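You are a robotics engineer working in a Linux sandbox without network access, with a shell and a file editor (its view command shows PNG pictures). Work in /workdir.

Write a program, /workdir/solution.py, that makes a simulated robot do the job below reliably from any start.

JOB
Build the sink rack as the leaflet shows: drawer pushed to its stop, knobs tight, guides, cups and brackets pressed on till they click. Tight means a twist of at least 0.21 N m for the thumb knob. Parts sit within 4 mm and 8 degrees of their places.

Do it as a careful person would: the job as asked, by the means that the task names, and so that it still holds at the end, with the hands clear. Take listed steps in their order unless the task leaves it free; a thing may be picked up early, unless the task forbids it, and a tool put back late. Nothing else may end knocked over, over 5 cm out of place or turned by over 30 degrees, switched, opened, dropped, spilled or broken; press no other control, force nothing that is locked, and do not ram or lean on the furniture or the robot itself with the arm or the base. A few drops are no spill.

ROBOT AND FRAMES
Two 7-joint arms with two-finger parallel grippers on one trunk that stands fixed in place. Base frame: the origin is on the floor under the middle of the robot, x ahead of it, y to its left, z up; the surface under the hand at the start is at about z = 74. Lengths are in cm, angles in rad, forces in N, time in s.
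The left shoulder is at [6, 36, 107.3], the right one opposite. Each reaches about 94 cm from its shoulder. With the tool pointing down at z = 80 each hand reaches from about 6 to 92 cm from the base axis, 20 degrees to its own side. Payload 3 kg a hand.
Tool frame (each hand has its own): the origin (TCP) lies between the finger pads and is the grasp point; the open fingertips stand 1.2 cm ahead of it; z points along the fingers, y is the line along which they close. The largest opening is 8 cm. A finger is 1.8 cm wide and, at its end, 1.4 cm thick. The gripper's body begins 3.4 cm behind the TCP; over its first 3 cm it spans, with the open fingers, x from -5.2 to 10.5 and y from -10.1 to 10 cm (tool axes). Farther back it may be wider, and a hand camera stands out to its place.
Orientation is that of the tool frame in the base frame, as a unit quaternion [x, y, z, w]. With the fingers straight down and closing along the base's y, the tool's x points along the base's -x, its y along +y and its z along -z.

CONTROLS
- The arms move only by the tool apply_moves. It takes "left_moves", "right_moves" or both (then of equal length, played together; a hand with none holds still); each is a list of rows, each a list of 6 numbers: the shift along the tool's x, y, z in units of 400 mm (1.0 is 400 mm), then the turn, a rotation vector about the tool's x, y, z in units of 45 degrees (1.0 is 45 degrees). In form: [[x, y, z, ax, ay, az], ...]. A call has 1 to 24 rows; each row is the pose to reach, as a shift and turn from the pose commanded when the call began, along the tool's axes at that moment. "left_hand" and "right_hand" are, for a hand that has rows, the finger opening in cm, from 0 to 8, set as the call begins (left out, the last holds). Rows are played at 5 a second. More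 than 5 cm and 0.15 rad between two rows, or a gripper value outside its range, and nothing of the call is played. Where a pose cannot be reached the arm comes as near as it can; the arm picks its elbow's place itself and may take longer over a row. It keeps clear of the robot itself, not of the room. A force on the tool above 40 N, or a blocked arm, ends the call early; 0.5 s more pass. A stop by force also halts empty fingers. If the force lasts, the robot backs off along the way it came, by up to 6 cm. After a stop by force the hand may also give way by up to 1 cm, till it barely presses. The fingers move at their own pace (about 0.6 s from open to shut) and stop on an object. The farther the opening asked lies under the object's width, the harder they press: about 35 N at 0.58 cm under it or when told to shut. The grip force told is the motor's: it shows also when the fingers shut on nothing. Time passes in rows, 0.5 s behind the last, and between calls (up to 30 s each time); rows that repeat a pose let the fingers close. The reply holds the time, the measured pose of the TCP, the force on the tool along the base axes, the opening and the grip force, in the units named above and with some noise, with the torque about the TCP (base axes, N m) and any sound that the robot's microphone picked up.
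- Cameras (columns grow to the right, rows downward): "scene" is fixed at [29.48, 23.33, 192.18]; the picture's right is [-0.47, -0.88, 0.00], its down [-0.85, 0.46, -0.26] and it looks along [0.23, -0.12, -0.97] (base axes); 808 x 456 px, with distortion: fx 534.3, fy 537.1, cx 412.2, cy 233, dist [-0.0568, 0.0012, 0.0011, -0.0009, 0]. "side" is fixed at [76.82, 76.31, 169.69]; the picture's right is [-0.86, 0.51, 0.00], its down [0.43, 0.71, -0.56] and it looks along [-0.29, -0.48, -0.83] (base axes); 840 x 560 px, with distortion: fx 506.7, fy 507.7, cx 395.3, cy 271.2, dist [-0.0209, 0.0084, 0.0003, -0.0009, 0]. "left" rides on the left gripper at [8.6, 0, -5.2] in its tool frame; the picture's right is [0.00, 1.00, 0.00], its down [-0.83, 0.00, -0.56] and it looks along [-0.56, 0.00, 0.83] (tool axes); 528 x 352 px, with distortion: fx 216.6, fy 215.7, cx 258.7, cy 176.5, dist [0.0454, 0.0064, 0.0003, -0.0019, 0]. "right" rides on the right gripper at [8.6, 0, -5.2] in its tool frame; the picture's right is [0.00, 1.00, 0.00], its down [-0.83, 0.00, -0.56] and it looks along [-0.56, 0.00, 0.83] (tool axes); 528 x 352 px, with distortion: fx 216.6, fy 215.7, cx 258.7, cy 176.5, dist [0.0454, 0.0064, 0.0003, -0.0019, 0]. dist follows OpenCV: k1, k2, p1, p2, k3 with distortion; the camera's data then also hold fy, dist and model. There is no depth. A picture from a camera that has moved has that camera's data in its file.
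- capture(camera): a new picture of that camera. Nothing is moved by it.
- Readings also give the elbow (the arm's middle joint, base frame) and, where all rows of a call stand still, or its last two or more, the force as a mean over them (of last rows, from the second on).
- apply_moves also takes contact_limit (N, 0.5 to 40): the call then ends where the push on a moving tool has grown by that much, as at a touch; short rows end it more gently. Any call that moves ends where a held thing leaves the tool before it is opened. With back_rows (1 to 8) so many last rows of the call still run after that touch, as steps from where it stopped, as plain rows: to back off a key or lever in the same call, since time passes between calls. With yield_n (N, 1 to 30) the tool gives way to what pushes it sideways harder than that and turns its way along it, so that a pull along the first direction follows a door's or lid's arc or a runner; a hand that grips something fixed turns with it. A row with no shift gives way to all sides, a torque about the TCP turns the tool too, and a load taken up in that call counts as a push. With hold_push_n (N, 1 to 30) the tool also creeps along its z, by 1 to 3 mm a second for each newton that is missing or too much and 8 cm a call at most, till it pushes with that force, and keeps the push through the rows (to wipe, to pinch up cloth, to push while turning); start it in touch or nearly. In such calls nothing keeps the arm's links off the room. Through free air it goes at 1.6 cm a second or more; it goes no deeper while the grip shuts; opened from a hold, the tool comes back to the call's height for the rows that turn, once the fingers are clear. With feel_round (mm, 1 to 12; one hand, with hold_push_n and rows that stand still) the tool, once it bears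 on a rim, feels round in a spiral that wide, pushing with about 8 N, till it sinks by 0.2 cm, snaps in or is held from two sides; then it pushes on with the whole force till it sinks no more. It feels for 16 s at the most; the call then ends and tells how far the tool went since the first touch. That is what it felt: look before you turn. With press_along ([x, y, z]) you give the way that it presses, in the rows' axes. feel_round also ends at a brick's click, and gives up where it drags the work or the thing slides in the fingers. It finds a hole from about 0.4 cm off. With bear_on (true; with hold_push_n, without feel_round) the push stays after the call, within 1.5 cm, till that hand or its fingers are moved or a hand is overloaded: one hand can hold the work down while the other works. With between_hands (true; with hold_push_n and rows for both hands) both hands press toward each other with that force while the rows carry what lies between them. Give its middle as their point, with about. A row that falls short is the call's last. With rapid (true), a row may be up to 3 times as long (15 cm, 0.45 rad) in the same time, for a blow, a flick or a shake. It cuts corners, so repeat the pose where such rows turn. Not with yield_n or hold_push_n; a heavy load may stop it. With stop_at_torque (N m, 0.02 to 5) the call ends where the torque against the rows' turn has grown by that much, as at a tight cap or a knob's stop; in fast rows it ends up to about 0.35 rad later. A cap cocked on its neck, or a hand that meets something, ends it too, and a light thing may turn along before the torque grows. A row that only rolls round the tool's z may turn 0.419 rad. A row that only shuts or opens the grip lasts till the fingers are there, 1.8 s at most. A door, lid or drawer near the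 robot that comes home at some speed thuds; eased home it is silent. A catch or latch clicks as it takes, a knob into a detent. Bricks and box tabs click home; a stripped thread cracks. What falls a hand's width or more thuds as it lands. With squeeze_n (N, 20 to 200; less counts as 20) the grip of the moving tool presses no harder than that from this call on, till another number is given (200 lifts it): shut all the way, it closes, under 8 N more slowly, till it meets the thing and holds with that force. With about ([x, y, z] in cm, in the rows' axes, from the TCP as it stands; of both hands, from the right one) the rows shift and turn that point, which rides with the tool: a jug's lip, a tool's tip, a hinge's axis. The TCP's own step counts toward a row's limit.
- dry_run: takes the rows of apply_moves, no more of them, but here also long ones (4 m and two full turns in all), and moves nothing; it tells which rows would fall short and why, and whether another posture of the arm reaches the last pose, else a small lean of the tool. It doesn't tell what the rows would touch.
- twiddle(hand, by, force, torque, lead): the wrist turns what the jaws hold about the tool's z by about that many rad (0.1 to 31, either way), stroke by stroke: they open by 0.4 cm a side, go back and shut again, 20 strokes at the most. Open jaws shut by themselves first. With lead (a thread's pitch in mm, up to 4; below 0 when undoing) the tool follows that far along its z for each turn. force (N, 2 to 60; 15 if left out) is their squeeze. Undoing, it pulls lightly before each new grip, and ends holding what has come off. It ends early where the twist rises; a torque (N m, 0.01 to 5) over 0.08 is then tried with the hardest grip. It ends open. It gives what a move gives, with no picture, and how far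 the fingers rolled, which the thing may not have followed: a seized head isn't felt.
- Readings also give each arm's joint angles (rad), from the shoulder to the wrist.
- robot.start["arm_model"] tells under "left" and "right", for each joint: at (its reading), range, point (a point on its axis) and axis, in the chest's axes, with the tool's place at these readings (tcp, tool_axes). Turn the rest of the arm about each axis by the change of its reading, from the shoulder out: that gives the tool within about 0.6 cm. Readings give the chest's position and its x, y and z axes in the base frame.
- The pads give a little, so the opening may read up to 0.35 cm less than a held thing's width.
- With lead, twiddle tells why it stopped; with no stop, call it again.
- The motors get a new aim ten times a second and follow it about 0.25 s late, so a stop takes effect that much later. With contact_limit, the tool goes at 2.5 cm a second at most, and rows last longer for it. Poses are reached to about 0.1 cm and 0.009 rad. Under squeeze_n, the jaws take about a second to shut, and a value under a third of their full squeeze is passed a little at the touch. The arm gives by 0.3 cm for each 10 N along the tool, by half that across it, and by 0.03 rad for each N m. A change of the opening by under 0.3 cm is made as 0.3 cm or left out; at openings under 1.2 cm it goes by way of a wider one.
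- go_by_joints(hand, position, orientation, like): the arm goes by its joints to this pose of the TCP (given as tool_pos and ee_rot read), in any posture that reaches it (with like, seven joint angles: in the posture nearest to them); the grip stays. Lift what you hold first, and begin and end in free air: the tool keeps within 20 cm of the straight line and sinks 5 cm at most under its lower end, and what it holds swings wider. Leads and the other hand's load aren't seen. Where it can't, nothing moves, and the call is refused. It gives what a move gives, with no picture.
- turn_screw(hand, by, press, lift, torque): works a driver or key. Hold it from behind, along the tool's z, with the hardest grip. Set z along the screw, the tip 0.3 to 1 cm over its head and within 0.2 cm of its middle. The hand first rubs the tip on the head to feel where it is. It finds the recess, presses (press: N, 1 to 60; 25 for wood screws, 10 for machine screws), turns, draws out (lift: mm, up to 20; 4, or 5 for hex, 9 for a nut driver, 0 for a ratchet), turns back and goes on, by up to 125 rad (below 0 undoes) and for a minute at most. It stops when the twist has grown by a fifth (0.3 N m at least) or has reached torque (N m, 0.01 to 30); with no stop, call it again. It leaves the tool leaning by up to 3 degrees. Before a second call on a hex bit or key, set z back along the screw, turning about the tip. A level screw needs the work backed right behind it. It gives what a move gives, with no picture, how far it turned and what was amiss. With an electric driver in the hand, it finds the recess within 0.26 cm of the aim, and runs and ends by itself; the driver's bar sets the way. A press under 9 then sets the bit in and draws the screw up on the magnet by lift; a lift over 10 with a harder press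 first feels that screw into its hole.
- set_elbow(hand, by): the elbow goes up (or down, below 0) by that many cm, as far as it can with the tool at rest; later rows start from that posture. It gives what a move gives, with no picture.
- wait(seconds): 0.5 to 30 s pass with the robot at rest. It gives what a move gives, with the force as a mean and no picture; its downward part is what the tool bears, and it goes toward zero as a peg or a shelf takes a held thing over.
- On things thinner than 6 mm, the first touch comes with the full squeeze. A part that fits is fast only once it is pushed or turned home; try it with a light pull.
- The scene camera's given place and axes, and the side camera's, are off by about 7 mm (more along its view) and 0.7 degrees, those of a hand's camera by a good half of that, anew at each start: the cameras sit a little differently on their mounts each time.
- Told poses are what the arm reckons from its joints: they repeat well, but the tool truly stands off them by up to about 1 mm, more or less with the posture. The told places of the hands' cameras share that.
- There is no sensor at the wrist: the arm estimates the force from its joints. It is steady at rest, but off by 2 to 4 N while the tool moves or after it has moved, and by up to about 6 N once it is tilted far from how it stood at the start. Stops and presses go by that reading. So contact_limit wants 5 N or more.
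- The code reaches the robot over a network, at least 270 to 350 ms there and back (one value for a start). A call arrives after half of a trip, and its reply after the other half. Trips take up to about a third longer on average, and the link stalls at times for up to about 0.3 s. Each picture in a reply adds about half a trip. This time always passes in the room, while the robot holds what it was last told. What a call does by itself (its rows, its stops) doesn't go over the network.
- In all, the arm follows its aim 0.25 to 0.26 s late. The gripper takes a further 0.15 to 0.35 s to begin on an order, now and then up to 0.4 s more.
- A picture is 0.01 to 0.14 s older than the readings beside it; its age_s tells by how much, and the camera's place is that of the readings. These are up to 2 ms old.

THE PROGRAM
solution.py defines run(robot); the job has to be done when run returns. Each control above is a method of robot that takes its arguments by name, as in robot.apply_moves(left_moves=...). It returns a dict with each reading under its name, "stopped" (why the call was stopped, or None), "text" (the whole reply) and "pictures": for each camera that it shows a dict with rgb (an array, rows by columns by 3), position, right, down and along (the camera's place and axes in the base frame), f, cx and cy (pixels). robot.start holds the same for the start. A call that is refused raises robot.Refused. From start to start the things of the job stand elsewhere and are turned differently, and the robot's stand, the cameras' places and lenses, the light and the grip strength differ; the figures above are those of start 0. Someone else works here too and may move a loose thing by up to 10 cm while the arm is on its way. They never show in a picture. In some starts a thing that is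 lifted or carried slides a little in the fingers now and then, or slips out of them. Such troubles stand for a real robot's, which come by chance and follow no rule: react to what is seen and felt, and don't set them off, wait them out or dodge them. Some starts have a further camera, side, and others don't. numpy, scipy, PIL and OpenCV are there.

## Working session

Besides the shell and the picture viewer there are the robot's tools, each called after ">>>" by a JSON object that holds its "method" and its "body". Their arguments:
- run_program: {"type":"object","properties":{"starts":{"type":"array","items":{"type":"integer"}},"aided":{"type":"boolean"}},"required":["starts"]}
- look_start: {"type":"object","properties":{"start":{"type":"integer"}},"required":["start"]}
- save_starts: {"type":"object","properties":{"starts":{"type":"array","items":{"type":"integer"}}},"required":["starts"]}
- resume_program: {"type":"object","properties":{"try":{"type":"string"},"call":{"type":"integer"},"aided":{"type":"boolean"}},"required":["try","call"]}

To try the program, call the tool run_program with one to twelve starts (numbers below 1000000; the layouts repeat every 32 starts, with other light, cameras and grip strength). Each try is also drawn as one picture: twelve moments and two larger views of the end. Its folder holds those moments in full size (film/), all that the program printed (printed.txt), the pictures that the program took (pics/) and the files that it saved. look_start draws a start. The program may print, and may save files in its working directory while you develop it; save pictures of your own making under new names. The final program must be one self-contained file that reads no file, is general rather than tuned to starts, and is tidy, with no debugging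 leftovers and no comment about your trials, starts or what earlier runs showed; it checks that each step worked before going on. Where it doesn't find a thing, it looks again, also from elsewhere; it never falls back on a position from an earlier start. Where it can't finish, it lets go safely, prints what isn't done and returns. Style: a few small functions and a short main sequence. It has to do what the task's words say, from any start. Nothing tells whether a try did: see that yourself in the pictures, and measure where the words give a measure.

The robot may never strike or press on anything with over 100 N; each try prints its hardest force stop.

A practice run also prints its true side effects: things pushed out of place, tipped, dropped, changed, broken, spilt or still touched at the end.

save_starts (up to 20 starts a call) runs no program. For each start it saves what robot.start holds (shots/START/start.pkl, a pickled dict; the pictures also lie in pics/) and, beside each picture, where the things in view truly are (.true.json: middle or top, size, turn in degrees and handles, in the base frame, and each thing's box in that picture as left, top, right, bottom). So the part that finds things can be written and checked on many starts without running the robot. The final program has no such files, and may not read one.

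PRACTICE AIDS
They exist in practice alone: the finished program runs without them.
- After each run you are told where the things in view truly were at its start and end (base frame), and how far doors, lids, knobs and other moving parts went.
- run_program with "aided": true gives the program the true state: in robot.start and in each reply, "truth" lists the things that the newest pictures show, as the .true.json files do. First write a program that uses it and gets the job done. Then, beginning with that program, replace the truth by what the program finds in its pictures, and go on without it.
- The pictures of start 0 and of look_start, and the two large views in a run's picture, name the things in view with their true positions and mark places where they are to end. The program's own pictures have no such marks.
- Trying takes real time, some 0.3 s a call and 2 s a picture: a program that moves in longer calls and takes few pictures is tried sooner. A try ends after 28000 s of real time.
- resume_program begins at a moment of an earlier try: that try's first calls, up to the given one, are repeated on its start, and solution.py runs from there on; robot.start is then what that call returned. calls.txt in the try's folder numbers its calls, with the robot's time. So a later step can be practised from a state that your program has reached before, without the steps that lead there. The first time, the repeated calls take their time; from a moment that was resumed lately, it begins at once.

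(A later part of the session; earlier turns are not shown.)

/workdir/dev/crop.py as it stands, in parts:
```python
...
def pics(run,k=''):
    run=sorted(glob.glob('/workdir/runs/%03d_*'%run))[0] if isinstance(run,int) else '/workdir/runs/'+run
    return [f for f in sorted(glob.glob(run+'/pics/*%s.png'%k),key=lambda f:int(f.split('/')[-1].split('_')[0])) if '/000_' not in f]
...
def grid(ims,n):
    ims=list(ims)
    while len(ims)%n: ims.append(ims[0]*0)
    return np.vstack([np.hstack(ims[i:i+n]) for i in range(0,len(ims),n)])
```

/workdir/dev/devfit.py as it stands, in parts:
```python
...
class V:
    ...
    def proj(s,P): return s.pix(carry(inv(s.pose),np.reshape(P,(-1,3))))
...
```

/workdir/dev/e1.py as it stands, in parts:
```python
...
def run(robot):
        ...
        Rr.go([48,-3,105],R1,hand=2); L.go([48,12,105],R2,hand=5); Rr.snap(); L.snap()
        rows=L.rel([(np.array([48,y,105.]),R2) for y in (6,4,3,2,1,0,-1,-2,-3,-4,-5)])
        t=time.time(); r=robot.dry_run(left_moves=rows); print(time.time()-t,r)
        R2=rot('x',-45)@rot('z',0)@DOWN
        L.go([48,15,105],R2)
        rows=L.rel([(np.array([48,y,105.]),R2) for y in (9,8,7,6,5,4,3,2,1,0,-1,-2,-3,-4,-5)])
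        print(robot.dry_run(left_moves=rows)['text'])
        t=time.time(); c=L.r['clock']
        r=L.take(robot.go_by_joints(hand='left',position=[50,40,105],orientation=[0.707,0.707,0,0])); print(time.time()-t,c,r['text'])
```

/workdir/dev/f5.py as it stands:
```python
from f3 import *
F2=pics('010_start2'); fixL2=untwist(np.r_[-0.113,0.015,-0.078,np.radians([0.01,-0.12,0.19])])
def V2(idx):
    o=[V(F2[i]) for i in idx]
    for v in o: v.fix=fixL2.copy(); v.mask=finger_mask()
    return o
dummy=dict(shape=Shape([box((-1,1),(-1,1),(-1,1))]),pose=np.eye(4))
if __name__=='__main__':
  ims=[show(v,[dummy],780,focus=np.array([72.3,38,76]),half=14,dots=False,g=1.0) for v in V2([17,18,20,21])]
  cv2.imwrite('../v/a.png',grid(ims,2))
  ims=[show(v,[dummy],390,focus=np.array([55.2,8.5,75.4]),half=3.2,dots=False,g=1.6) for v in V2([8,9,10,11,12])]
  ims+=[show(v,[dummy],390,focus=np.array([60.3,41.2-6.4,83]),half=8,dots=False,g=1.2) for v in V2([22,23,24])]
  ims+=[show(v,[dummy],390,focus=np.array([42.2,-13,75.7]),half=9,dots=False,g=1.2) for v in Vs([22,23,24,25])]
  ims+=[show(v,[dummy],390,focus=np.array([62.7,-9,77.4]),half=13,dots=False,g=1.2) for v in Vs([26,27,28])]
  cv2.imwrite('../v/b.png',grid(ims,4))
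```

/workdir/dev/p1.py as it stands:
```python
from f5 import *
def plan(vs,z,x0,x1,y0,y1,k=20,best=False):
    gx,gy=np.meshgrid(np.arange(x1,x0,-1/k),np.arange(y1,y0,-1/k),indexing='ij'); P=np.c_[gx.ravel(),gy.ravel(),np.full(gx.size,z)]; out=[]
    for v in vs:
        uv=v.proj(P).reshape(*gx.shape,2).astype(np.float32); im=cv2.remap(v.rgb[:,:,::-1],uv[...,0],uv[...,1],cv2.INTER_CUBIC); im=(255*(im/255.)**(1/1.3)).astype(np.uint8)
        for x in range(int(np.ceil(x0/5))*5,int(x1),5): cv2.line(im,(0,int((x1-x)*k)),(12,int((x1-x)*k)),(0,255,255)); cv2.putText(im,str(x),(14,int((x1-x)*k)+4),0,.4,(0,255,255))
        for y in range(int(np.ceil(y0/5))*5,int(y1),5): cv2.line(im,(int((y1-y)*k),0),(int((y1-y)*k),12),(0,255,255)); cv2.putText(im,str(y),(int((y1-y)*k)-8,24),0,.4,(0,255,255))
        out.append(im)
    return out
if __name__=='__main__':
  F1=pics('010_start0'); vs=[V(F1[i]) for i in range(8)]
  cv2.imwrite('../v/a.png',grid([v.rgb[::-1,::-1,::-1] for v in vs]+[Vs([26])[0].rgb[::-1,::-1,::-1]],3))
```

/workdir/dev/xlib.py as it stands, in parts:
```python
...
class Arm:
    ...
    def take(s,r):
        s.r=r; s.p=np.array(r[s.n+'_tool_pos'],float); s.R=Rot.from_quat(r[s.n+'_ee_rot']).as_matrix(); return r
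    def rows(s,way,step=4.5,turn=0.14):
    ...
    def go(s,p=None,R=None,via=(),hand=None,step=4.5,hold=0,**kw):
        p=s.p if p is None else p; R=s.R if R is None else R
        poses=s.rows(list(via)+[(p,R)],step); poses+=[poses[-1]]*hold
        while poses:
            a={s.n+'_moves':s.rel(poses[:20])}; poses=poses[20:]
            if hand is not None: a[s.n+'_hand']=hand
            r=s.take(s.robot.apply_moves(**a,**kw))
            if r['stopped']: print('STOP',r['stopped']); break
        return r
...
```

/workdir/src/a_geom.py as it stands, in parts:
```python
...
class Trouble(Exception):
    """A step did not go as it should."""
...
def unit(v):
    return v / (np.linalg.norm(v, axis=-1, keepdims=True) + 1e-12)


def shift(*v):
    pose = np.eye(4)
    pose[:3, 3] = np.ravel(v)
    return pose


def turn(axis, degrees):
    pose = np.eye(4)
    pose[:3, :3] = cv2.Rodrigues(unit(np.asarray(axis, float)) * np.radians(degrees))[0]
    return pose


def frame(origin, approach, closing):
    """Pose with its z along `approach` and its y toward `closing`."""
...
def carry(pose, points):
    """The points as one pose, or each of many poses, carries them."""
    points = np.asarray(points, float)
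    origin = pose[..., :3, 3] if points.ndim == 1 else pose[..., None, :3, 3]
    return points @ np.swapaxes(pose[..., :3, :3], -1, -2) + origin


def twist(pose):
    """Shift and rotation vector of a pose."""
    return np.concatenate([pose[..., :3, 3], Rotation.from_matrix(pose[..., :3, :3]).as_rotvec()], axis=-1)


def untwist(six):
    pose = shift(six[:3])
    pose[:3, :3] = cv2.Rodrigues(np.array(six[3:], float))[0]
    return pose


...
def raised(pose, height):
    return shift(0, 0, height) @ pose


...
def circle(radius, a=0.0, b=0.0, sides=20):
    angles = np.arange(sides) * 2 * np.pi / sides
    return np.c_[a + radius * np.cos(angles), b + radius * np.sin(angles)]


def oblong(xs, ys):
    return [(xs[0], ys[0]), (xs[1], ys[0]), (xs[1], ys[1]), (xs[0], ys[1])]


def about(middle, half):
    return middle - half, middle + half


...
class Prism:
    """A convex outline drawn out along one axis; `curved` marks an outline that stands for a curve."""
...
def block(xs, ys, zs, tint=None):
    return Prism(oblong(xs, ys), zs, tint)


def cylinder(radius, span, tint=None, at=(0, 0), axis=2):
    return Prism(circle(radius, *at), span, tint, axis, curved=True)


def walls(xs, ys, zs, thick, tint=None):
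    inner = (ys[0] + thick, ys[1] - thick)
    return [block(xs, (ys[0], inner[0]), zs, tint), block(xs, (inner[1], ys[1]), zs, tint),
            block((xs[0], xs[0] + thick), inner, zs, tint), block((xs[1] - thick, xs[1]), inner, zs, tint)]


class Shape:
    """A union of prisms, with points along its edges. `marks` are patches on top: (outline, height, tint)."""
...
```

View /workdir/v/a.png

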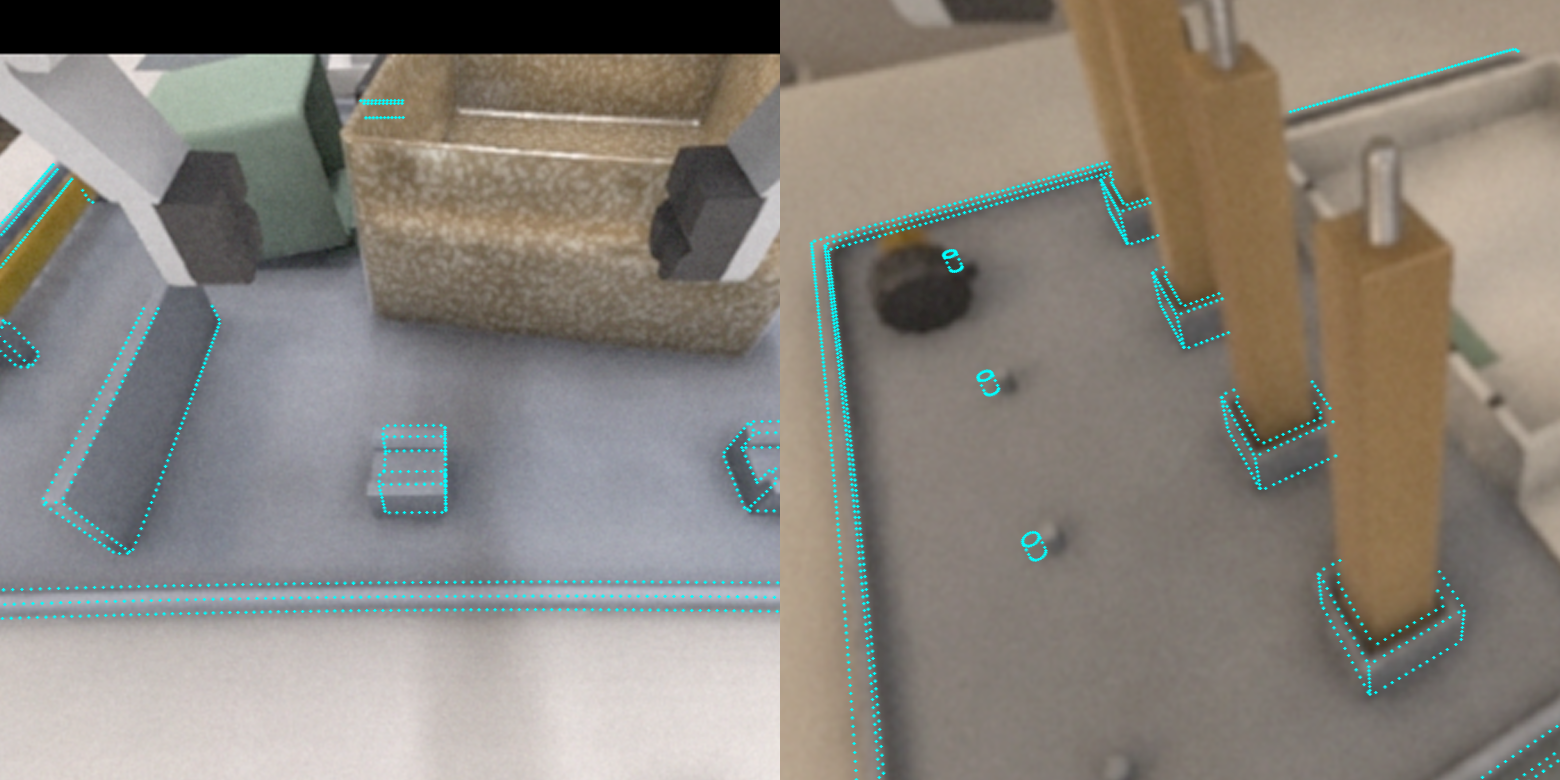

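```bash
cd /workdir/dev; cat > p4.py <<'E'
from p1 import *
a=np.array([79.3,37.6,74]); b=np.array([81.8,-4.4,74]); U=unit(b-a); back=np.cross(Z,U); up=back*np.sin(np.radians(29))+Z*np.cos(np.radians(29)); o=(a+b)/2
ims=[]
for f in ['/workdir/shots/0/pics/000_scene.png','/workdir/shots/0/pics/000_left.png']+pics('008_start0')[:4]:
    v=V(f); k=10; gv,gu=np.meshgrid(np.arange(34,-3,-1/k),np.arange(-25,25,1/k),indexing='ij'); P=o+gu.reshape(-1,1)*U+gv.reshape(-1,1)*up
    uv=v.proj(P).reshape(*gu.shape,2).astype(np.float32); im=cv2.remap(v.rgb[:,:,::-1],uv[...,0],uv[...,1],cv2.INTER_CUBIC)
    for x in range(0,34,5): cv2.line(im,(0,int((34-x)*k)),(12,int((34-x)*k)),(0,0,255)); cv2.putText(im,str(x),(14,int((34-x)*k)+4),0,.4,(0,0,255))
    for y in range(-20,25,5): cv2.line(im,(int((25+y)*k),0),(int((25+y)*k),12),(0,0,255)); cv2.putText(im,str(y),(int((25+y)*k)-8,24),0,.4,(0,0,255))
    ims.append(im)
cv2.imwrite('../v/a.png',grid(ims,3))
E
python p4.py
```

```text
(no output)
```

View /workdir/v/a.png

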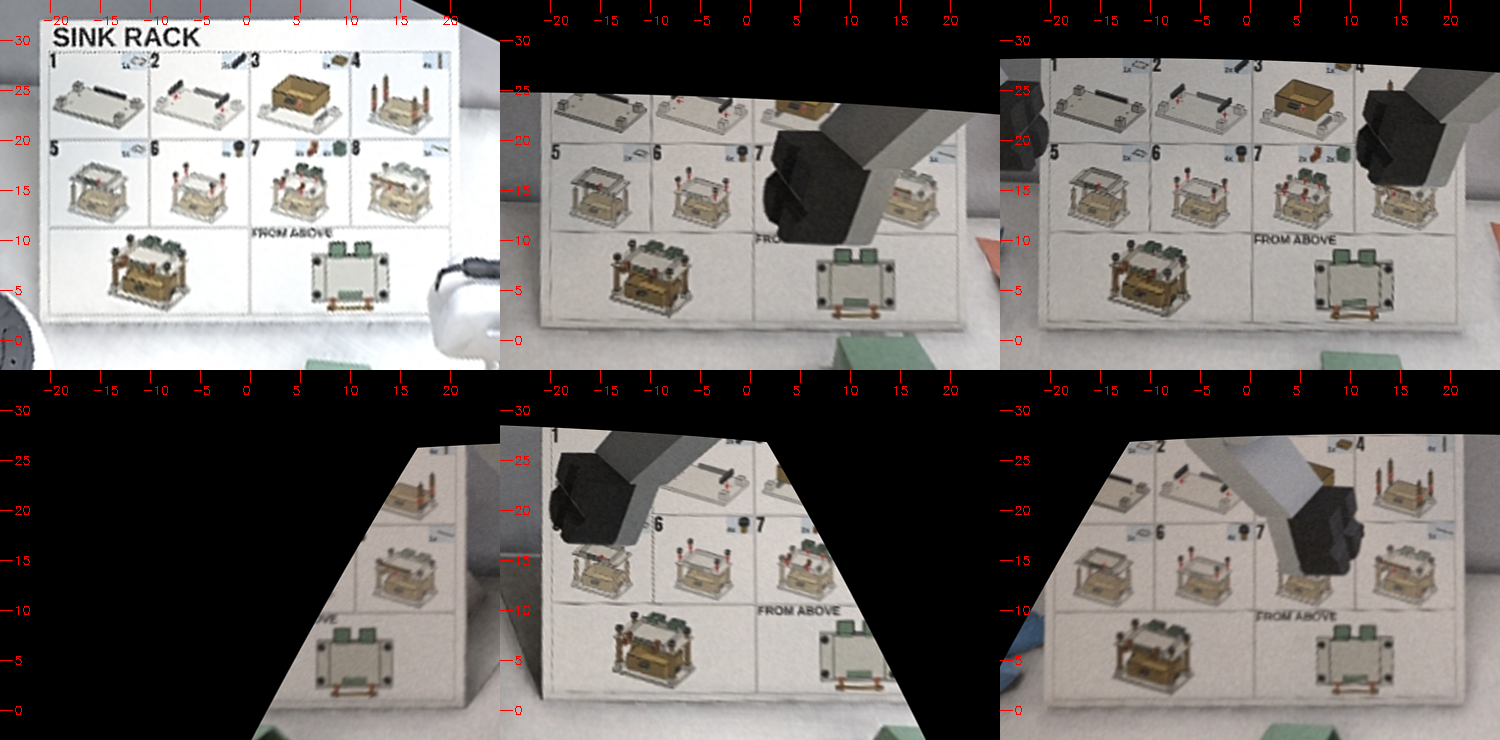

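```bash
cd /workdir; cat > src/b_models.py <<'E'


# ------------------------------------------------------------------ the hand

FINGERTIP, HALF_FINGER, WIDEST = 1.2, 0.9, 8.0
BODY_MARGIN = 0.6
BODY = np.array([[(-2.2, -10.1, -5.0), (2.2, 10.1, -3.4)], [(-3.1, -10.1, -10.3), (3.1, 10.1, -5.0)],
                 [(3.0, -2.0, -9.5), (10.5, 2.0, -4.8)], [(-5.2, -1.8, -8.8), (-3.0, 1.8, -4.6)],
                 [(-4.4, -4.4, -16.0), (4.4, 4.4, -10.3)]]) + [[-BODY_MARGIN], [BODY_MARGIN]]
HAND_BALLS = np.array([(0, y, -7, 4.6) for y in (-7.5, -2.5, 2.5, 7.5)] + [(0, y, -1.3, 2.6) for y in (-3.5, 0, 3.5)]
                      + [(8, 0, -7, 3.4), (0, 0, -13, 5), (0, 0, -21, 6.5)], float)


def hand_boxes(narrow, wide):
    """Lowest and highest corners of the boxes that the hand fills between two openings."""
    steps = [(HALF_FINGER, 1.4, -0.5, FINGERTIP), (1.05, 2.0, -1.7, -0.5), (1.05, 2.7, -3.4, -1.7)]
    fingers = [[(-half, narrow / 2, back), (half, wide / 2 + thick, front)] for half, thick, back, front in steps]
    return np.vstack([fingers, np.sort(np.multiply(fingers, (1, -1, 1)), axis=1), BODY])


def skin(boxes, pitches):
    """Points on the faces of the boxes."""
    points = []
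    for (low, high), pitch in zip(boxes, pitches):
        grid = np.array(list(itertools.product(*(np.linspace(a, b, int((b - a) / pitch) + 2) for a, b in zip(low, high)))))
        points.append(grid[((grid == low) | (grid == high)).any(1)])
    return np.vstack(points)


@functools.lru_cache(64)
def hand_skin(narrow, wide):
    return skin(hand_boxes(narrow, wide), [0.7] * 6 + [1.4] * 4 + [2.5])


def outside(boxes, points):
    """How far the nearest of the points is from the boxes."""
    return np.maximum(boxes[:, None, 0] - points, points - boxes[:, None, 1]).max(2).min()


def finger_shape(opening):
    outlines = [[(0, -0.5), (0, 1.2), (0.8, 1.2), (0.8, -0.5)], [(0.8, 1.2), (1.35, 1.2), (1.6, -0.4), (0.8, -0.5)],
                [(0.8, -0.5), (1.6, -0.4), (2.7, -2.8), (2.7, -4.5), (1.6, -4.5), (1.6, -2.2)]]
    return Shape([Prism((np.array(outline) + (opening / 2, 0)) * (side, 1), about(0, half), axis=0)
                  for side in (-1, 1) for outline, half in zip(outlines, (0.88, 0.95, 1.05))], pitch=9)


# ------------------------------------------------------------------ the parts

@dataclass(eq=False)
class Grip:
    """Where the tool stands on a part. `fits` marks a grip with which the part can be put in its place."""
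    pose: np.ndarray
    width: float
    cost: float
    fits: bool
    play: float

    @property
    def opening(self):
        return min(WIDEST, self.width + 2 * self.play)

    def boxes(self):
        """What the hand fills as it comes in along its axis and closes."""
        return hand_boxes(self.width, self.opening) - [[[0, 0, 6], [0, 0, 0]]]


def pinch(tip, approach, closing, width, tilts=(0,), cost=0.0, fits=False, play=0.7):
    """Grips whose fingertips come as far as `tip`: one for each tilt and each side for the camera."""
    grips = []
    for tilt in tilts:
        lead = FINGERTIP * np.cos(np.radians(tilt)) + HALF_FINGER * abs(np.sin(np.radians(tilt)))
        pose = frame(tip - lead * approach, approach, closing) @ turn(Y, tilt)
        grips += [Grip(pose @ turn(Z, roll), width, cost + abs(tilt) / 40, fits, play) for roll in (0, 180)]
    return grips


def leaning(*degrees):
    return (0, *degrees, *(-angle for angle in degrees))


@dataclass(eq=False)
class Kind:
    """A sort of thing: `cue` is a tint and the point where it shows, `rests` are the ways it can lie,
    `alike` the turns that leave it the same, and `spin` the axis about which it is round."""
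    name: str
    shape: Shape
    cue: tuple
    rests: list
    grips: list = field(default_factory=list)
    alike: list = field(default_factory=lambda: [SAME])
    spin: np.ndarray = None
    squeeze: float = 200

    def __post_init__(self):
        grips = []
        for grip, same in itertools.product(self.grips, self.alike):
            pose = same @ grip.pose
            fresh = not any(np.allclose(pose, other.pose, atol=1e-6) for other in grips)
            if fresh and outside(grip.boxes(), carry(inv(pose), self.shape.points)) > -0.04:
                grips.append(Grip(pose, grip.width, grip.cost, grip.fits, grip.play))
        self.grips = grips


def turns(axis, count):
    return [turn(axis, 360 * k / count) for k in range(count)]


SIDES = (-1, 1)
PLATE_TOP, POST_LENGTH, SHELF_FLOOR, SHELF_TOP, SHELF_WALL = 1.2, 12.4, 0.3, 3.2, 7.1
STUDS = [(11.0 * u, 5.5 * v) for v in (1, -1) for u in SIDES]
RACK_MIDDLE, GUIDE_SPAN, BRACKET_SPAN, CUP_SPAN = -0.1, 8.9, 6.15, 3.8


def base_kind():
    pieces = [block(about(0, 12.6), about(0, 8.1), (0, PLATE_TOP), 'white'),
              block(about(0, 5.95), (7.54, 8.1), (PLATE_TOP, 2.7), 'dark')]
    for u, v in STUDS:
        pieces += walls(about(u, 1.2), about(v + RACK_MIDDLE, 1.2), (PLATE_TOP, 3.77), 0.3, 'white')
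    holes = [(circle(0.33, u * GUIDE_SPAN, RACK_MIDDLE + v * 2.6, 12), PLATE_TOP, 'dark') for u in SIDES for v in SIDES]
    grips = pinch((0, 7.82, 1.45), -Z, Y, 0.56, leaning(15, 30), fits=True)
    grips += [grip for u, v in STUDS for grip in pinch((u, v + RACK_MIDDLE, 1.7), -Z, Y, 2.4, leaning(20), 1, True)]
    return Kind('base', Shape(pieces, holes), ('dark', (0, 7.8, 2.2)), [SAME], grips)


def guide_kind():
    pieces = [block(about(0, 0.5), about(0, 3.8), (0, 2), 'dark')]
    pieces += [cylinder(0.29, (-0.78, 0), 'dark', (0, v * 2.6)) for v in SIDES]
    grips = pinch((0, 0, 0.25), -Z, X, 1, leaning(15, 30), fits=True) + pinch((0, 0, 0.95), -Z, X, 1, leaning(20), 1)
    grips += pinch((0, 2.3, 0.25), -Z, X, 1, leaning(20), 0.6) + pinch((0, 0, 1.7), Z, X, 1, cost=0.6)
    for v in (-1.1, 0, 1.1):
        grips += pinch((-0.35, v, 1), -X, Z, 2, leaning(15, 30))
    grips += pinch((0, 2.1, 1), -Y, X, 1, leaning(25))
    rests = [turn(Y, 90) @ turn(Z, lean) for lean in leaning(12)] + [turn(Y, 110), turn(Y, 70), SAME, turn(Y, 180)]
    return Kind('guide', Shape(pieces, pitch=0.2), ('dark', (0, 0, 1)), rests, grips, turns(Z, 2))


def drawer_kind():
    pieces = walls(about(0, 8.25), about(0, 6.5), (0, 6), 0.25, 'beige')
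    pieces += [block(about(0, 8), about(0, 6.25), (0, 0.3), 'beige'), block(about(0, 2), (-8.1, -6.5), (3.4, 4.7), 'dark')]
    grips = pinch((0, 6.38, 3.9), -Z, Y, 0.25, leaning(15, 30), fits=True, play=1.0)
    for u in SIDES:
        grips += pinch((u * 8.13, 0, 3.9), -Z, X, 0.25, leaning(15, 30), 0.3, True, 1.0)
        grips += pinch((u * 3.5, -6.38, 3.9), -Z, Y, 0.25, leaning(15), 1.5, True, 1.0)
    return Kind('drawer', Shape(pieces, pitch=0.5), ('beige', (0, 0, 3)), [SAME], grips)


def post_kind():
    pieces = [block(about(0, 0.8), about(0, 0.8), (0, POST_LENGTH), 'wood'), cylinder(0.28, (POST_LENGTH, 14.05))]
    grips = pinch((0, 0, 10.7), -Z, Y, 1.6, leaning(15, 30), fits=True)
    for height in (3, 6.2):
        grips += pinch((-0.65, 0, height), -X, Y, 1.6, leaning(20), 0.3)
    return Kind('post', Shape(pieces), ('wood', (0, 0, 7)), [SAME, turn(Y, 90), turn(Y, 80)], grips, turns(Z, 4))


def shelf_kind():
    pieces = [block(about(0, 12.5), about(0, 7.3), (0, SHELF_FLOOR), 'white')]
    pieces += walls(about(0, 8.64), about(0, 7.3), (SHELF_FLOOR, SHELF_TOP), 0.39, 'white')
    marks = [(oblong(about(0, 4), (-6.5, -4.5)), SHELF_FLOOR, 'green')]
    marks += [(circle(0.43, u, v, 12), SHELF_FLOOR, 'dark') for u, v in STUDS]
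    for v, span, half in ((-SHELF_WALL, BRACKET_SPAN, 1.1), (SHELF_WALL, CUP_SPAN, 2.18)):
        marks += [(oblong(about(a * span + b * half, 0.15), about(v, 0.2)), SHELF_TOP, 'dark') for a in SIDES for b in SIDES]
    grips = []
    for side in SIDES:
        grips += pinch((0, side * SHELF_WALL, 1.1), -Z, Y, 0.39, leaning(15, 30), fits=True, play=0.9)
        grips += pinch((side * 8.45, 0, 1.1), -Z, X, 0.39, leaning(15, 30), 0.8, True, 0.9)
    return Kind('shelf', Shape(pieces, marks), ('green', (0, -5.5, SHELF_FLOOR)), [SAME], grips)


def knob_kind():
    pieces = [cylinder(0.8, (0, 2.2), 'brass'), cylinder(1.4, (2.2, 3.76), 'dark')]
    grips = pinch((0, 0, 2.3), -Z, Y, 2.8, fits=True) + pinch((-0.95, 0, 3.1), -X, Y, 2.8, leaning(15, 30))
    grips += pinch((-0.95, 0, 1.05), -X, Y, 1.6, leaning(15, 30), 0.2) + pinch((0, 0, 1.6), Z, Y, 1.6, cost=0.2)
    rests = [turn(Y, tilt) for tilt in (90, 76, 64, 103, 0, 180)]
    return Kind('knob', Shape(pieces, pitch=0.2), ('brass', (0, 0, 1.1)), rests, grips, turns(Z, 8), Z)


def hook(half, tint):
    """The cap and the lip that go over a wall of the shelf; the lip lies toward -y."""
    lip = [(-0.22, 0), (-0.55, 0), (-0.55, -1.2), (-0.5, -1.2), (-0.22, -0.95)]
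    return [block(about(0, half), about(0, 0.55), (0, 1), tint), Prism(lip, about(0, half), tint, axis=0)]


def bracket_kind():
    leg = [(0.22, 0), (0.55, 0), (0.55, -2.4), (0.5, -2.4), (0.22, -2.15)]
    arm = [[(0.55, -2.4), (0.55, -0.4), (2.05, -0.4), (2.2, -0.55), (2.2, -2.4)], oblong((2.2, 3.3), (-2.4, -1.8)),
           [(3.75, -2.4), (3.75, -0.4), (3.45, -0.4), (3.3, -0.55), (3.3, -2.4)]]
    pieces = hook(0.9, 'orange') + [Prism(leg, about(0, 0.9), 'orange', axis=0)]
    pieces += [Prism(outline, about(0, 0.6), 'orange', axis=0) for outline in arm]
    grips = pinch((0, 0, -0.2), -Z, Y, 1.1, leaning(15, 30), fits=True) + pinch((0, 2.0, -2.0), -Z, X, 1.2, leaning(20), 0.5)
    grips += pinch((0, 2.1, -0.75), Z, X, 1.2, leaning(20, 40)) + pinch((0, 1.2, -1.6), -Y, X, 1.2, leaning(20), 0.2)
    for side in SIDES:
        grips += pinch((side * 0.45, 0, 0.8), side * X, Y, 1.1, leaning(15, 30))
        grips += pinch((side * 0.3, 1.6, -0.8), side * X, Y, 4.3, leaning(15, 30), 1)
        grips += pinch((side * 0.45, 1.8, -1.4), side * X, Z, 2, leaning(15, 30), 0.5)
    rests = [turn(Y, side * tilt) @ turn(Z, side * -5.6) for side in SIDES for tilt in (90, 105, 75)]
    rests += [SAME, turn(X, 90), turn(X, -90), turn(X, 203)]
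    return Kind('bracket', Shape(pieces, pitch=0.15), ('orange', (0, 1.1, -1)), rests, grips)


def cup_kind():
    pieces = hook(2.0, 'green') + [block(about(0, 2.5), ys, (-6, 0), 'green') for ys in ((0.22, 0.5), (4.57, 4.85))]
    pieces += [Prism([(u * 2.8, 0.52), (u * 2.5, 0.22), (u * 2.5, 4.85), (u * 2.8, 4.55)], (-6, 0), 'green') for u in SIDES]
    pieces += [block(about(0, 2.5), (0.5, 4.57), (-6, -5.7), 'green')]
    grips = pinch((0, 0, -0.6), -Z, Y, 1.1, leaning(15, 30), fits=True) + pinch((0, 2.9, -2.2), -Z, X, 5.6, leaning(20), 0.5)
    grips += pinch((0, 2.5, -3.8), Z, X, 5.6, leaning(25), 0.2) + pinch((0, 2.53, -3.8), Z, Y, 4.63, leaning(25), 0.2)
    for side in SIDES:
        grips += pinch((0, 2.53 + side * 0.1, -4.3), side * Y, X, 5.6, leaning(15, 30))
        grips += pinch((-side * 0.4, 2.53, -4.3), side * X, Y, 4.63, leaning(15, 30))
    rests = [SAME, turn(X, 81), turn(X, -90), turn(Y, 90), turn(Y, -90), turn(X, 193)]
    return Kind('cup', Shape(pieces), ('green', (0, 2.4, -3)), rests, grips)


def rod_kind():
    pieces = [cylinder(0.48, about(0, 6.8), 'brass', axis=0)]
    pieces += [cylinder(0.72, (side * 6.8, side * 7.65), 'brass', axis=0) for side in SIDES]
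    grips = pinch((0, 0, -0.6), -Z, Y, 1, leaning(15, 30), fits=True)
    grips += [grip for u in (-4, -2.5, 2.5, 4) for grip in pinch((u, 0, -0.6), -Z, Y, 1, leaning(25), 0.6, abs(u) < 3)]
    rests = [turn(Y, tilt) for tilt in (0, 6, 12, 20)]
    return Kind('rod', Shape(pieces), ('brass', (0, 0, 0)), rests, grips, turns(X, 4), X)


def tray_kind(name, half_length, fixtures):
    pieces = walls(about(0, half_length), about(0, 16), (0, 1), 0.4, 'grey')
    pieces += [block(about(0, half_length - 0.4), about(0, 15.6), (0, 0.4), 'grey')]
    pieces += [block(about(u, a), about(v, b), (0.4, top), 'grey') for u, v, a, b, top in fixtures]
    return Kind(name, Shape(pieces, pitch=0.8), None, [SAME])


def leaflet_kind():
    drawings = [(u, v, 1.5, 1.0) for u, v in ((5, 24), (-15, 13.5), (-5, 13.5), (5, 13.5), (15, 13.5), (-10, 5))]
    marks = [(oblong(about(u, a), about(v, b)), 0, 'beige') for u, v, a, b in drawings]
    marks += [(oblong((7.8, 12.2), (8, 9)), 0, 'green')]
    return Kind('leaflet', Shape([block(about(0, 21), (0.5, 31), (-0.5, 0), 'white')], marks, 1.0), None, [turn(X, 61)])


BASE, GUIDE, DRAWER, POST, SHELF = base_kind(), guide_kind(), drawer_kind(), post_kind(), shelf_kind()
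KNOB, BRACKET, CUP, ROD, LEAFLET = knob_kind(), bracket_kind(), cup_kind(), rod_kind(), leaflet_kind()
DRAWER_TRAY = tray_kind('tray', 13.4, [(7.5, -6.8, 4.5, 0.2, 3.15), (10, 0.45, 0.92, 0.9, 1.9), (10, 10.4, 0.92, 0.9, 1.9),
                                       (-5, -13.1, 0.3, 1, 1.8), (5, -13.1, 0.3, 1, 1.8)])
SHELF_TRAY = tray_kind('tray', 14, [(u * 3.2, -4.9, 1.25, 1.25, 2) for u in (-3, -1, 1, 3)]
                       + [(u * 3.3, -11.5, 0.2, 0.2, 1.1) for u in (-3, -1, 1, 3)])
COUNTS = {BASE: 1, DRAWER: 1, SHELF: 1, POST: 4, CUP: 2, ROD: 1, KNOB: 4, BRACKET: 2, GUIDE: 2}


@dataclass(eq=False)
class Thing:
    kind: Kind
    pose: np.ndarray

    @property
    def middle(self):
        return carry(self.pose, self.kind.shape.middle)
E
cat > dev/lib.py <<'E'
"""loads the src modules into one namespace"""
import glob as _g
for _f in sorted(_g.glob('/workdir/src/[a-z]_*.py')): exec(compile(open(_f).read(),_f,'exec'),globals())
np.set_printoptions(precision=2,suppress=True,linewidth=200)
E
cd dev; time python -c "
from lib import *
for k in COUNTS: print(k.name,len(k.shape.points),len(k.grips),sum(g.fits for g in k.grips))
print(len(hand_skin(1,2.4)))
for r in BRACKET.rests: q=carry(r,BRACKET.shape.corners); z=np.sort(q[:,2]); print(z[:14]-z[0])
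"
```

```text
base 1460 32 32
drawer 614 40 40
shelf 1362 36 36
post 364 68 20
cup 701 66 10
rod 1140 128 88
knob 500 128 8
bracket 504 82 10
guide 452 102 10
1500
[0.   0.   0.01 0.01 0.01 0.01 0.02 0.03 0.04 0.04 0.04 0.04 0.05 0.05]
[0.   0.1  0.26 0.26 0.29 0.33 0.35 0.36 0.36 0.38 0.43 0.51 0.53 0.58]
[0.   0.01 0.02 0.04 0.04 0.11 0.15 0.15 0.2  0.3  0.3  0.42 0.43 0.46]
[0.   0.   0.01 0.01 0.01 0.01 0.02 0.03 0.04 0.04 0.04 0.04 0.05 0.05]
[0.   0.1  0.26 0.26 0.29 0.33 0.35 0.36 0.36 0.38 0.43 0.51 0.53 0.58]
[0.   0.01 0.02 0.04 0.04 0.11 0.15 0.15 0.2  0.3  0.3  0.42 0.43 0.46]
[0. 0. 0. 0. 0. 0. 0. 0. 0. 0. 0. 0. 0. 0.]
[0.   0.   0.   0.   0.   0.   0.   0.   0.05 0.05 0.33 0.33 0.33 0.33]
[0.   0.   0.   0.   0.3  0.3  0.45 0.45 0.45 0.45 0.45 0.45 0.45 0.45]
[0.   0.   0.04 0.04 0.16 0.16 0.35 0.35 0.43 0.43 0.7  0.7  0.78 0.78]
real	0m1.346s
user	0m1.532s
sys	0m0.072s
```

```bash
cd /workdir; cat > src/c_motion.py <<'E'


# ------------------------------------------------------------------ room to move

class Relief:
    """How high things stand over each spot of the table, as they are and grown sideways."""
    CELL, CORNER, SIZE = 0.2, np.array([15.0, -80.0]), np.array([520, 880])

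    def __init__(self, things):
        self.top = np.full(self.SIZE, TABLE, np.float32)
        for thing in things:
            for piece in thing.kind.shape.pieces:
                self.add(piece, thing.pose)
        self.near, self.wide = (cv2.dilate(self.top, np.ones((size, size))) for size in (3, 21))

    def add(self, piece, pose):
        corners = carry(pose, piece.corners)
        cells = (corners[:, :2] - self.CORNER) / self.CELL
        low, high = (np.clip(end, 0, self.SIZE).astype(int) for end in (cells.min(0) - 1, cells.max(0) + 2))
        if (high > low).all():
            covered = np.zeros(high - low, np.uint8)
            cv2.fillConvexPoly(covered, cv2.convexHull(((cells - low)[:, ::-1] * 16).astype(np.int32)), 1, shift=4)
            spots = self.CORNER + (np.argwhere(covered) + low) * self.CELL - pose[:2, 3]
            normals = piece.normals @ pose[:3, :3].T
            up = normals[:, 2] > 0.3
            roof = pose[2, 3] + ((piece.offsets[up] - spots @ normals[up, :2].T) / normals[up, 2]).min(1)
            window = self.top[low[0]:high[0], low[1]:high[1]]
            window[covered > 0] = np.maximum(window[covered > 0], np.minimum(roof, corners[:, 2].max()))

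    def under(self, points, layer):
        cells = np.clip(np.rint((points[..., :2] - self.CORNER) / self.CELL).astype(int), 0, self.SIZE - 1)
        return layer[cells[..., 0], cells[..., 1]]

    def headroom(self, points, layer):
        """Least height of each set of points over what lies under them."""
        return (points[..., 2] - self.under(points, layer)).min(-1)


BALL_BOTTOM = np.vstack([-Z] + [np.c_[circle(np.sin(a), sides=10), np.full(10, -np.cos(a))] for a in (0.7, 1.35)])


def undersides(balls):
    points = balls[..., None, :3] + balls[..., None, 3:] * BALL_BOTTOM
    return points.reshape(*balls.shape[:-2], -1, 3)


def apart(balls, others):
    """Least gap between two sets of balls (x, y, z, radius)."""
    a, b = balls[..., :, None, :], others[..., None, :, :]
    return (np.linalg.norm(a[..., :3] - b[..., :3], axis=-1) - a[..., 3] - b[..., 3]).min((-1, -2))


def between(start, goal, step=4.7, long_way=False):
    """Poses on the straight way to the goal; `long_way` rolls the other way round the tool's axis."""
    change = inv(start) @ goal
    x, y, z, w = Rotation.from_matrix(change[:3, :3]).as_quat()
    roll = (np.degrees(2 * np.arctan2(z, w)) + 180) % 360 - 180
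    swing = twist(change @ turn(Z, -roll))[3:]
    roll -= 360 * np.sign(roll) * long_way
    angle = np.hypot(np.linalg.norm(swing), np.radians(roll))
    count = int(max(np.linalg.norm(change[:3, 3]) / step, angle / 0.14)) + 1
    return [start @ untwist(np.r_[change[:3, 3], swing] * t) @ turn(Z, roll * t) for t in np.arange(1, count + 1) / count]


def arch(heights):
    """The lowest line without dips that stays over the heights."""
    line = np.array(heights, float)
    for i, j in itertools.combinations(range(len(line)), 2):
        line[i:j + 1] = np.maximum(line[i:j + 1], np.linspace(heights[i], heights[j], j - i + 1))
    return line


# ------------------------------------------------------------------ the arms

DOWN = frame((0, 0, 0), -Z, Y)
EASY_POSTURE = np.array([0, 0.2, 0, 1.9, 0, 1.0, 0])
POSTURE_PULL = np.array([0, 0, 0.25, 0, 0.08, 0, 0])


class Arm:
    """One arm: its readings, its kinematics and what it holds (`load`, at `hold` in the tool's frame)."""

    def __init__(self, shop, side):
        self.shop, self.side, self.load, self.hold = shop, side, None, SAME
        start = shop.robot.start
        model, chest = start['arm_model'][side], np.array(start['chest axes'])
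        self.at, self.home, self.limits = self.joints, self.pose, np.array(model['range'])
        self.limits[3, 0], self.limits[5] = 0.5, (0.15, 3.0)
        self.axes, self.pivots = np.array(model['axis']) @ chest, np.array(model['point']) @ chest + start['chest position']
        self.screws = np.zeros((7, 4, 4))
        self.screws[:, :3, :3] = np.cross(np.eye(3), unit(self.axes)[:, None])
        self.screws[:, :3, 3] = np.cross(self.pivots, unit(self.axes))
        self.camera_fix, self.white = SAME, None

    def reading(self, name):
        return np.array(self.shop.readings[f'{self.side}_{name}'], float)

    @property
    def joints(self):
        return self.reading('joint angles')

    @property
    def width(self):
        return float(self.reading('width'))

    @property
    def pose(self):
        pose = shift(self.reading('tool_pos'))
        pose[:3, :3] = Rotation.from_quat(self.reading('ee_rot')).as_matrix()
        return pose

    @property
    def other(self):
        return next(arm for arm in self.shop.arms if arm is not self)

    def chain(self, joints):
        """Tool poses, and the joints' pivots and axes, for many postures."""
        angles = (joints - self.at)[:, :, None, None]
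        steps = SAME + np.sin(angles) * self.screws + (1 - np.cos(angles)) * (self.screws @ self.screws)
        links = np.stack(list(itertools.accumulate(steps.swapaxes(0, 1), np.matmul)), axis=1)
        pivots, axes = (np.einsum('nkij,kj->nki', links[..., :3, :3], v) for v in (self.pivots, self.axes))
        return links[:, 6] @ self.home, pivots + links[..., :3, 3], axes

    def approach(self, joints, goals, pull):
        """One step of the postures toward the goals, and how far off they were."""
        tools, pivots, axes = self.chain(joints)
        turning = Rotation.from_matrix(goals[:, :3, :3] @ tools[:, :3, :3].swapaxes(1, 2)).as_rotvec()
        miss = np.c_[(goals - tools)[:, :3, 3] / 40, turning]
        size = np.linalg.norm(miss, axis=1, keepdims=True)
        lever = np.concatenate([np.cross(axes, tools[:, None, :3, 3] - pivots) / 40, axes], axis=2)
        cramp = np.maximum(0, self.limits[:, 0] + 0.4 - joints) - np.maximum(0, joints - self.limits[:, 1] + 0.4)
        drift = pull * (0.3 * cramp - POSTURE_PULL * joints)
        wanted = miss * np.minimum(1, 0.6 / (size + 1e-9)) - np.einsum('nki,nk->ni', lever, drift)
        step = lever @ np.linalg.solve(lever.swapaxes(1, 2) @ lever + 2e-3 * np.eye(6), wanted[..., None])
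        return joints + drift + step[..., 0], size[:, 0] * 40

    def strain(self, joints):
        """A cost for postures near the ends of the joints' travel or with a twisted arm."""
        margin = np.minimum(joints - self.limits[:, 0], self.limits[:, 1] - joints)
        cost = 8 * (np.maximum(0, 0.5 - margin) ** 2).sum(1) + 0.25 * joints[:, 4] ** 2 + 0.25 * joints[:, 2] ** 2
        return np.where(margin.min(1) > 0.08, cost, np.inf)

    def postures(self, goals):
        """A posture for each goal and its strain, endless where the goal is out of reach."""
        joints, roll = np.tile(EASY_POSTURE, (len(goals), 1)), self.limits[6].mean()
        for pull in [1] * 16 + [0] * 5:
            joints, miss = self.approach(joints, goals, pull)
            joints[:, :6] = np.clip(joints[:, :6], *self.limits[:6].T)
            joints[:, 6] = (joints[:, 6] - roll + np.pi) % (2 * np.pi) + roll - np.pi
        return joints, np.where(miss < 0.3, self.strain(joints), np.inf)

    def follow(self, poses):
        """The postures along a way from where the arm is, and the worst miss on it."""
        joints, postures, worst = self.joints[None], [], 0
        for pose in poses:
            for pull in (0.5, 0, 0):
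                joints, miss = self.approach(joints, pose[None], pull)
                joints = np.clip(joints, *self.limits.T)
            postures.append(joints[0])
            worst = max(worst, miss[0])
        return np.array(postures), worst

    def balls(self, joints=None):
        """Balls that cover the arm (the first six) and its hand, for each posture."""
        tools, pivots, axes = self.chain(self.joints[None] if joints is None else joints)
        wrist, elbow = pivots[:, 5], pivots[:, 3]
        centres = [wrist + 6 * axes[:, 5], wrist - 6 * axes[:, 5], 0.7 * wrist + 0.3 * elbow, 0.4 * wrist + 0.6 * elbow,
                   elbow, (elbow + pivots[:, 0]) / 2]
        centres = np.concatenate([np.stack(centres, axis=1), carry(tools, HAND_BALLS[:, :3])], axis=1)
        radii = np.r_[6, 6, 8.5, 8.5, 9, 9, HAND_BALLS[:, 3]]
        return np.concatenate([centres, np.broadcast_to(radii[:, None], (*centres.shape[:2], 1))], axis=2)

    def costs(self, goals, relief):
        """Strain of each goal, endless where the arm cannot take it or would touch things; and the postures."""
        joints, strain = self.postures(goals)
        return np.where(relief.headroom(undersides(self.balls(joints)[:, :6]), relief.wide) > 0, strain, np.inf), joints

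    def outline(self):
        """Points of the hand and its load, in the tool's frame."""
        opening = round(self.width, 1)
        load = [carry(self.hold, self.load.kind.shape.points[::3])] if self.load else []
        return np.vstack([hand_skin(opening, opening), *load])

    def play(self, poses, opening=None, **options):
        """Moves through the poses; returns the last reply."""
        if opening is not None:
            options[f'{self.side}_hand'] = float(np.clip(opening, 0, WIDEST))
        for first in range(0, len(poses), 21):
            rows = twist(inv(self.pose) @ np.array(poses[first:first + 21])) / np.repeat([40, np.pi / 4], 3)
            reply = self.shop.call('apply_moves', **{f'{self.side}_moves': rows.tolist()}, **options)
            if reply['stopped']:
                break
        return reply

    def slide(self, goal, step=2.5, **options):
        """Moves straight to the goal through free air."""
        stopped = self.play(between(self.pose, goal, step), **options)['stopped']
        if stopped:
            raise Trouble(f'the {self.side} arm was stopped: {stopped}')

    def route(self, goal, relief, long_way):
        """Poses that go up, over whatever is in the way, and down to the goal."""
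        start = self.pose
        level = np.array([start] + between(start, goal, 3.5, long_way))
        heights = level[:, 2, 3] + np.maximum(0, 1.5 - relief.headroom(carry(level, self.outline()), relief.wide))
        for _ in range(2):
            level[:, 2, 3] = arch(heights)
            joints, miss = self.follow(level)
            room = relief.headroom(undersides(self.balls(joints)[:, :6]), relief.wide)
            heights = level[:, 2, 3] + np.maximum(0, 1 - room)
            if room.min() > 0:
                break
        level[:, 2, 3] = arch(heights)
        poses = between(start, level[0], 3.5) if level[0, 2, 3] > start[2, 3] + 0.2 else []
        poses += [pose for a, b in zip(level, level[1:]) for pose in between(a, b)]
        poses += between(level[-1], goal, 3) if level[-1, 2, 3] > goal[2, 3] + 0.01 else []
        return poses, joints, miss

    def travel(self, goal, opening=None, clearance=3.0):
        """Takes the tool to the goal, clear of the things and of the other arm."""
        relief = self.shop.relief()
        poses, joints, miss = self.route(goal, relief, False)
        if miss > 1:
            poses, joints, miss = min((poses, joints, miss), self.route(goal, relief, True), key=lambda way: way[2])
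        gaps = apart(self.balls(joints), self.other.balls())
        if gaps.min() < min(clearance, apart(self.balls(), self.other.balls())[0] - 0.5):
            if self.other.load or gap(self.other.pose, self.other.rest)[0] < 5:
                raise Trouble('the other arm is in the way')
            self.other.park()
            return self.travel(goal, opening, clearance)
        if miss > 3:
            self.swing_to(goal)
        else:
            stopped = self.play(poses, opening)['stopped']
            if stopped:
                raise Trouble(f'the {self.side} arm was stopped: {stopped}')
        distance, angle = gap(self.pose, goal)
        if distance > 1 or angle > 3:
            self.swing_to(goal)

    def swing_to(self, goal):
        """Reaches the goal in a fresh posture by way of the joints, high over the table."""
        if gap(self.other.pose, self.other.rest)[0] > 5 and not self.other.load:
            self.other.park()
        high, above = (raised(pose, max(0, 116 - pose[2, 3])) for pose in (self.pose, goal))
        self.slide(high, 4.5)
        try:
            self.shop.call('go_by_joints', hand=self.side, position=above[:3, 3].tolist(),
                           orientation=Rotation.from_matrix(above[:3, :3]).as_quat().tolist(),
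                           like=self.postures(goal[None])[0][0].tolist())
        except self.shop.robot.Refused as refusal:
            raise Trouble(f'the {self.side} arm cannot get there') from refusal
        self.slide(goal, 4)
        if gap(self.pose, goal)[0] > 1:
            raise Trouble(f'the {self.side} arm falls short')

    @property
    def rest(self):
        return shift(40, self.pivots[0, 1] * 1.45, 112) @ DOWN

    def park(self):
        self.travel(self.rest, clearance=0.5)
E
cat > src/d_vision.py <<'E'


# ------------------------------------------------------------------ pictures

MOUNT = frame((8.63, 0, -5.23), (-0.56, 0, 0.83), np.array([-0.83, 0, -0.56]))
E
cat > dev/t1.py <<'E'
from lib import *
import pickle,time
class R: start=pickle.load(open('/workdir/shots/0/start.pkl','rb'))
class Shop:
    def __init__(s): s.robot=R; s.readings=R.start; s.arms=[Arm(s,'left'),Arm(s,'right')]
    def relief(s): return Relief([])
s=Shop()
for a in s.arms:
    print(a.limits.T, a.axes[0])
    G=np.array([shift(x,y,76)@turn(Z,yaw)@DOWN@turn(Y,t) for x,y,yaw,t in [(50,0,0,0),(70,0,0,0),(78,0,0,0),(78,0,0,-20),(78,0,0,20),(50,0,90,0),(50,0,-90,0),(50,0,180,0),(50,0,90,45),(50,0,-90,45),(35,30,0,0)]])
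    t=time.time(); q,c=a.postures(G); print(time.time()-t); print(np.c_[q,c])
    t=time.time(); p,j,m=a.route(G[5],s.relief(),False); print(len(p),m,time.time()-t,j[-1])
E
cd dev; python t1.py
```

```text
[[-2.86 -1.73 -2.86  0.5  -2.86  0.15 -3.65]
 [ 2.86  1.73  2.86  3.04  2.86  3.    2.08]] [ 0.  0. -1.]
0.004799365997314453
[[ 0.62  0.61  0.05  2.11 -0.08  0.42  0.74  0.42]
 [ 0.49  1.01  0.02  1.32 -0.03  0.81  0.53  0.  ]
 [ 0.46  1.48  0.01  0.5  -0.01  1.22  0.46   inf]
 [ 0.52  1.14 -0.07  1.18 -0.21  0.53  0.67  0.13]
 [ 0.42  1.66  0.12  0.5   0.02  1.82  0.43   inf]
 [ 0.91  0.63 -0.2   2.1   0.28  0.44  2.06   inf]
 [ 0.59  0.62  0.09  2.11 -0.12  0.42 -0.8   0.42]
 [ 0.53  0.62  0.14  2.11 -0.2   0.43 -2.32  0.41]
 [ 0.38  0.64  0.22  2.12  1.67  0.53  0.55  0.83]
 [ 0.87  0.89 -0.03  1.57 -0.48  1.35 -0.46  0.06]
 [ 0.2   0.23 -0.07  2.98 -0.24  0.15  0.37   inf]]
14 5.823685958314475 0.013490676879882812 [ 0.75  0.6  -0.06  2.12  0.08  0.43  2.08]
[[-2.86 -1.73 -2.86  0.5  -2.86  0.15 -3.65]
 [ 2.86  1.73  2.86  3.04  2.86  3.    2.08]] [0. 0. 1.]
0.00390625
[[ 0.63  0.61  0.05  2.11 -0.08  0.42  0.74  0.43]
 [ 0.49  1.01  0.03  1.32 -0.03  0.81  0.53  0.  ]
 [ 0.46  1.48  0.01  0.5  -0.01  1.22  0.46   inf]
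 [ 0.52  1.14 -0.07  1.18 -0.21  0.53  0.67  0.14]
 [ 0.42  1.66  0.13  0.5   0.02  1.83  0.43   inf]
 [ 0.59  0.62  0.09  2.11 -0.12  0.42 -0.8   0.42]
 [ 0.91  0.63 -0.2   2.1   0.28  0.44  2.06   inf]
 [ 0.74  0.61 -0.05  2.11  0.06  0.42 -2.5   0.42]
 [ 0.87  0.89 -0.03  1.57 -0.48  1.34 -0.46  0.06]
 [ 0.38  0.64  0.22  2.12  1.66  0.53  0.55  0.83]
 [ 1.09  0.97  0.08  1.41 -0.1   0.77  1.21  0.  ]]
13 0.0011349356441831741 0.011275053024291992 [ 0.47  0.61  0.2   2.11 -0.26  0.45 -0.71]
```

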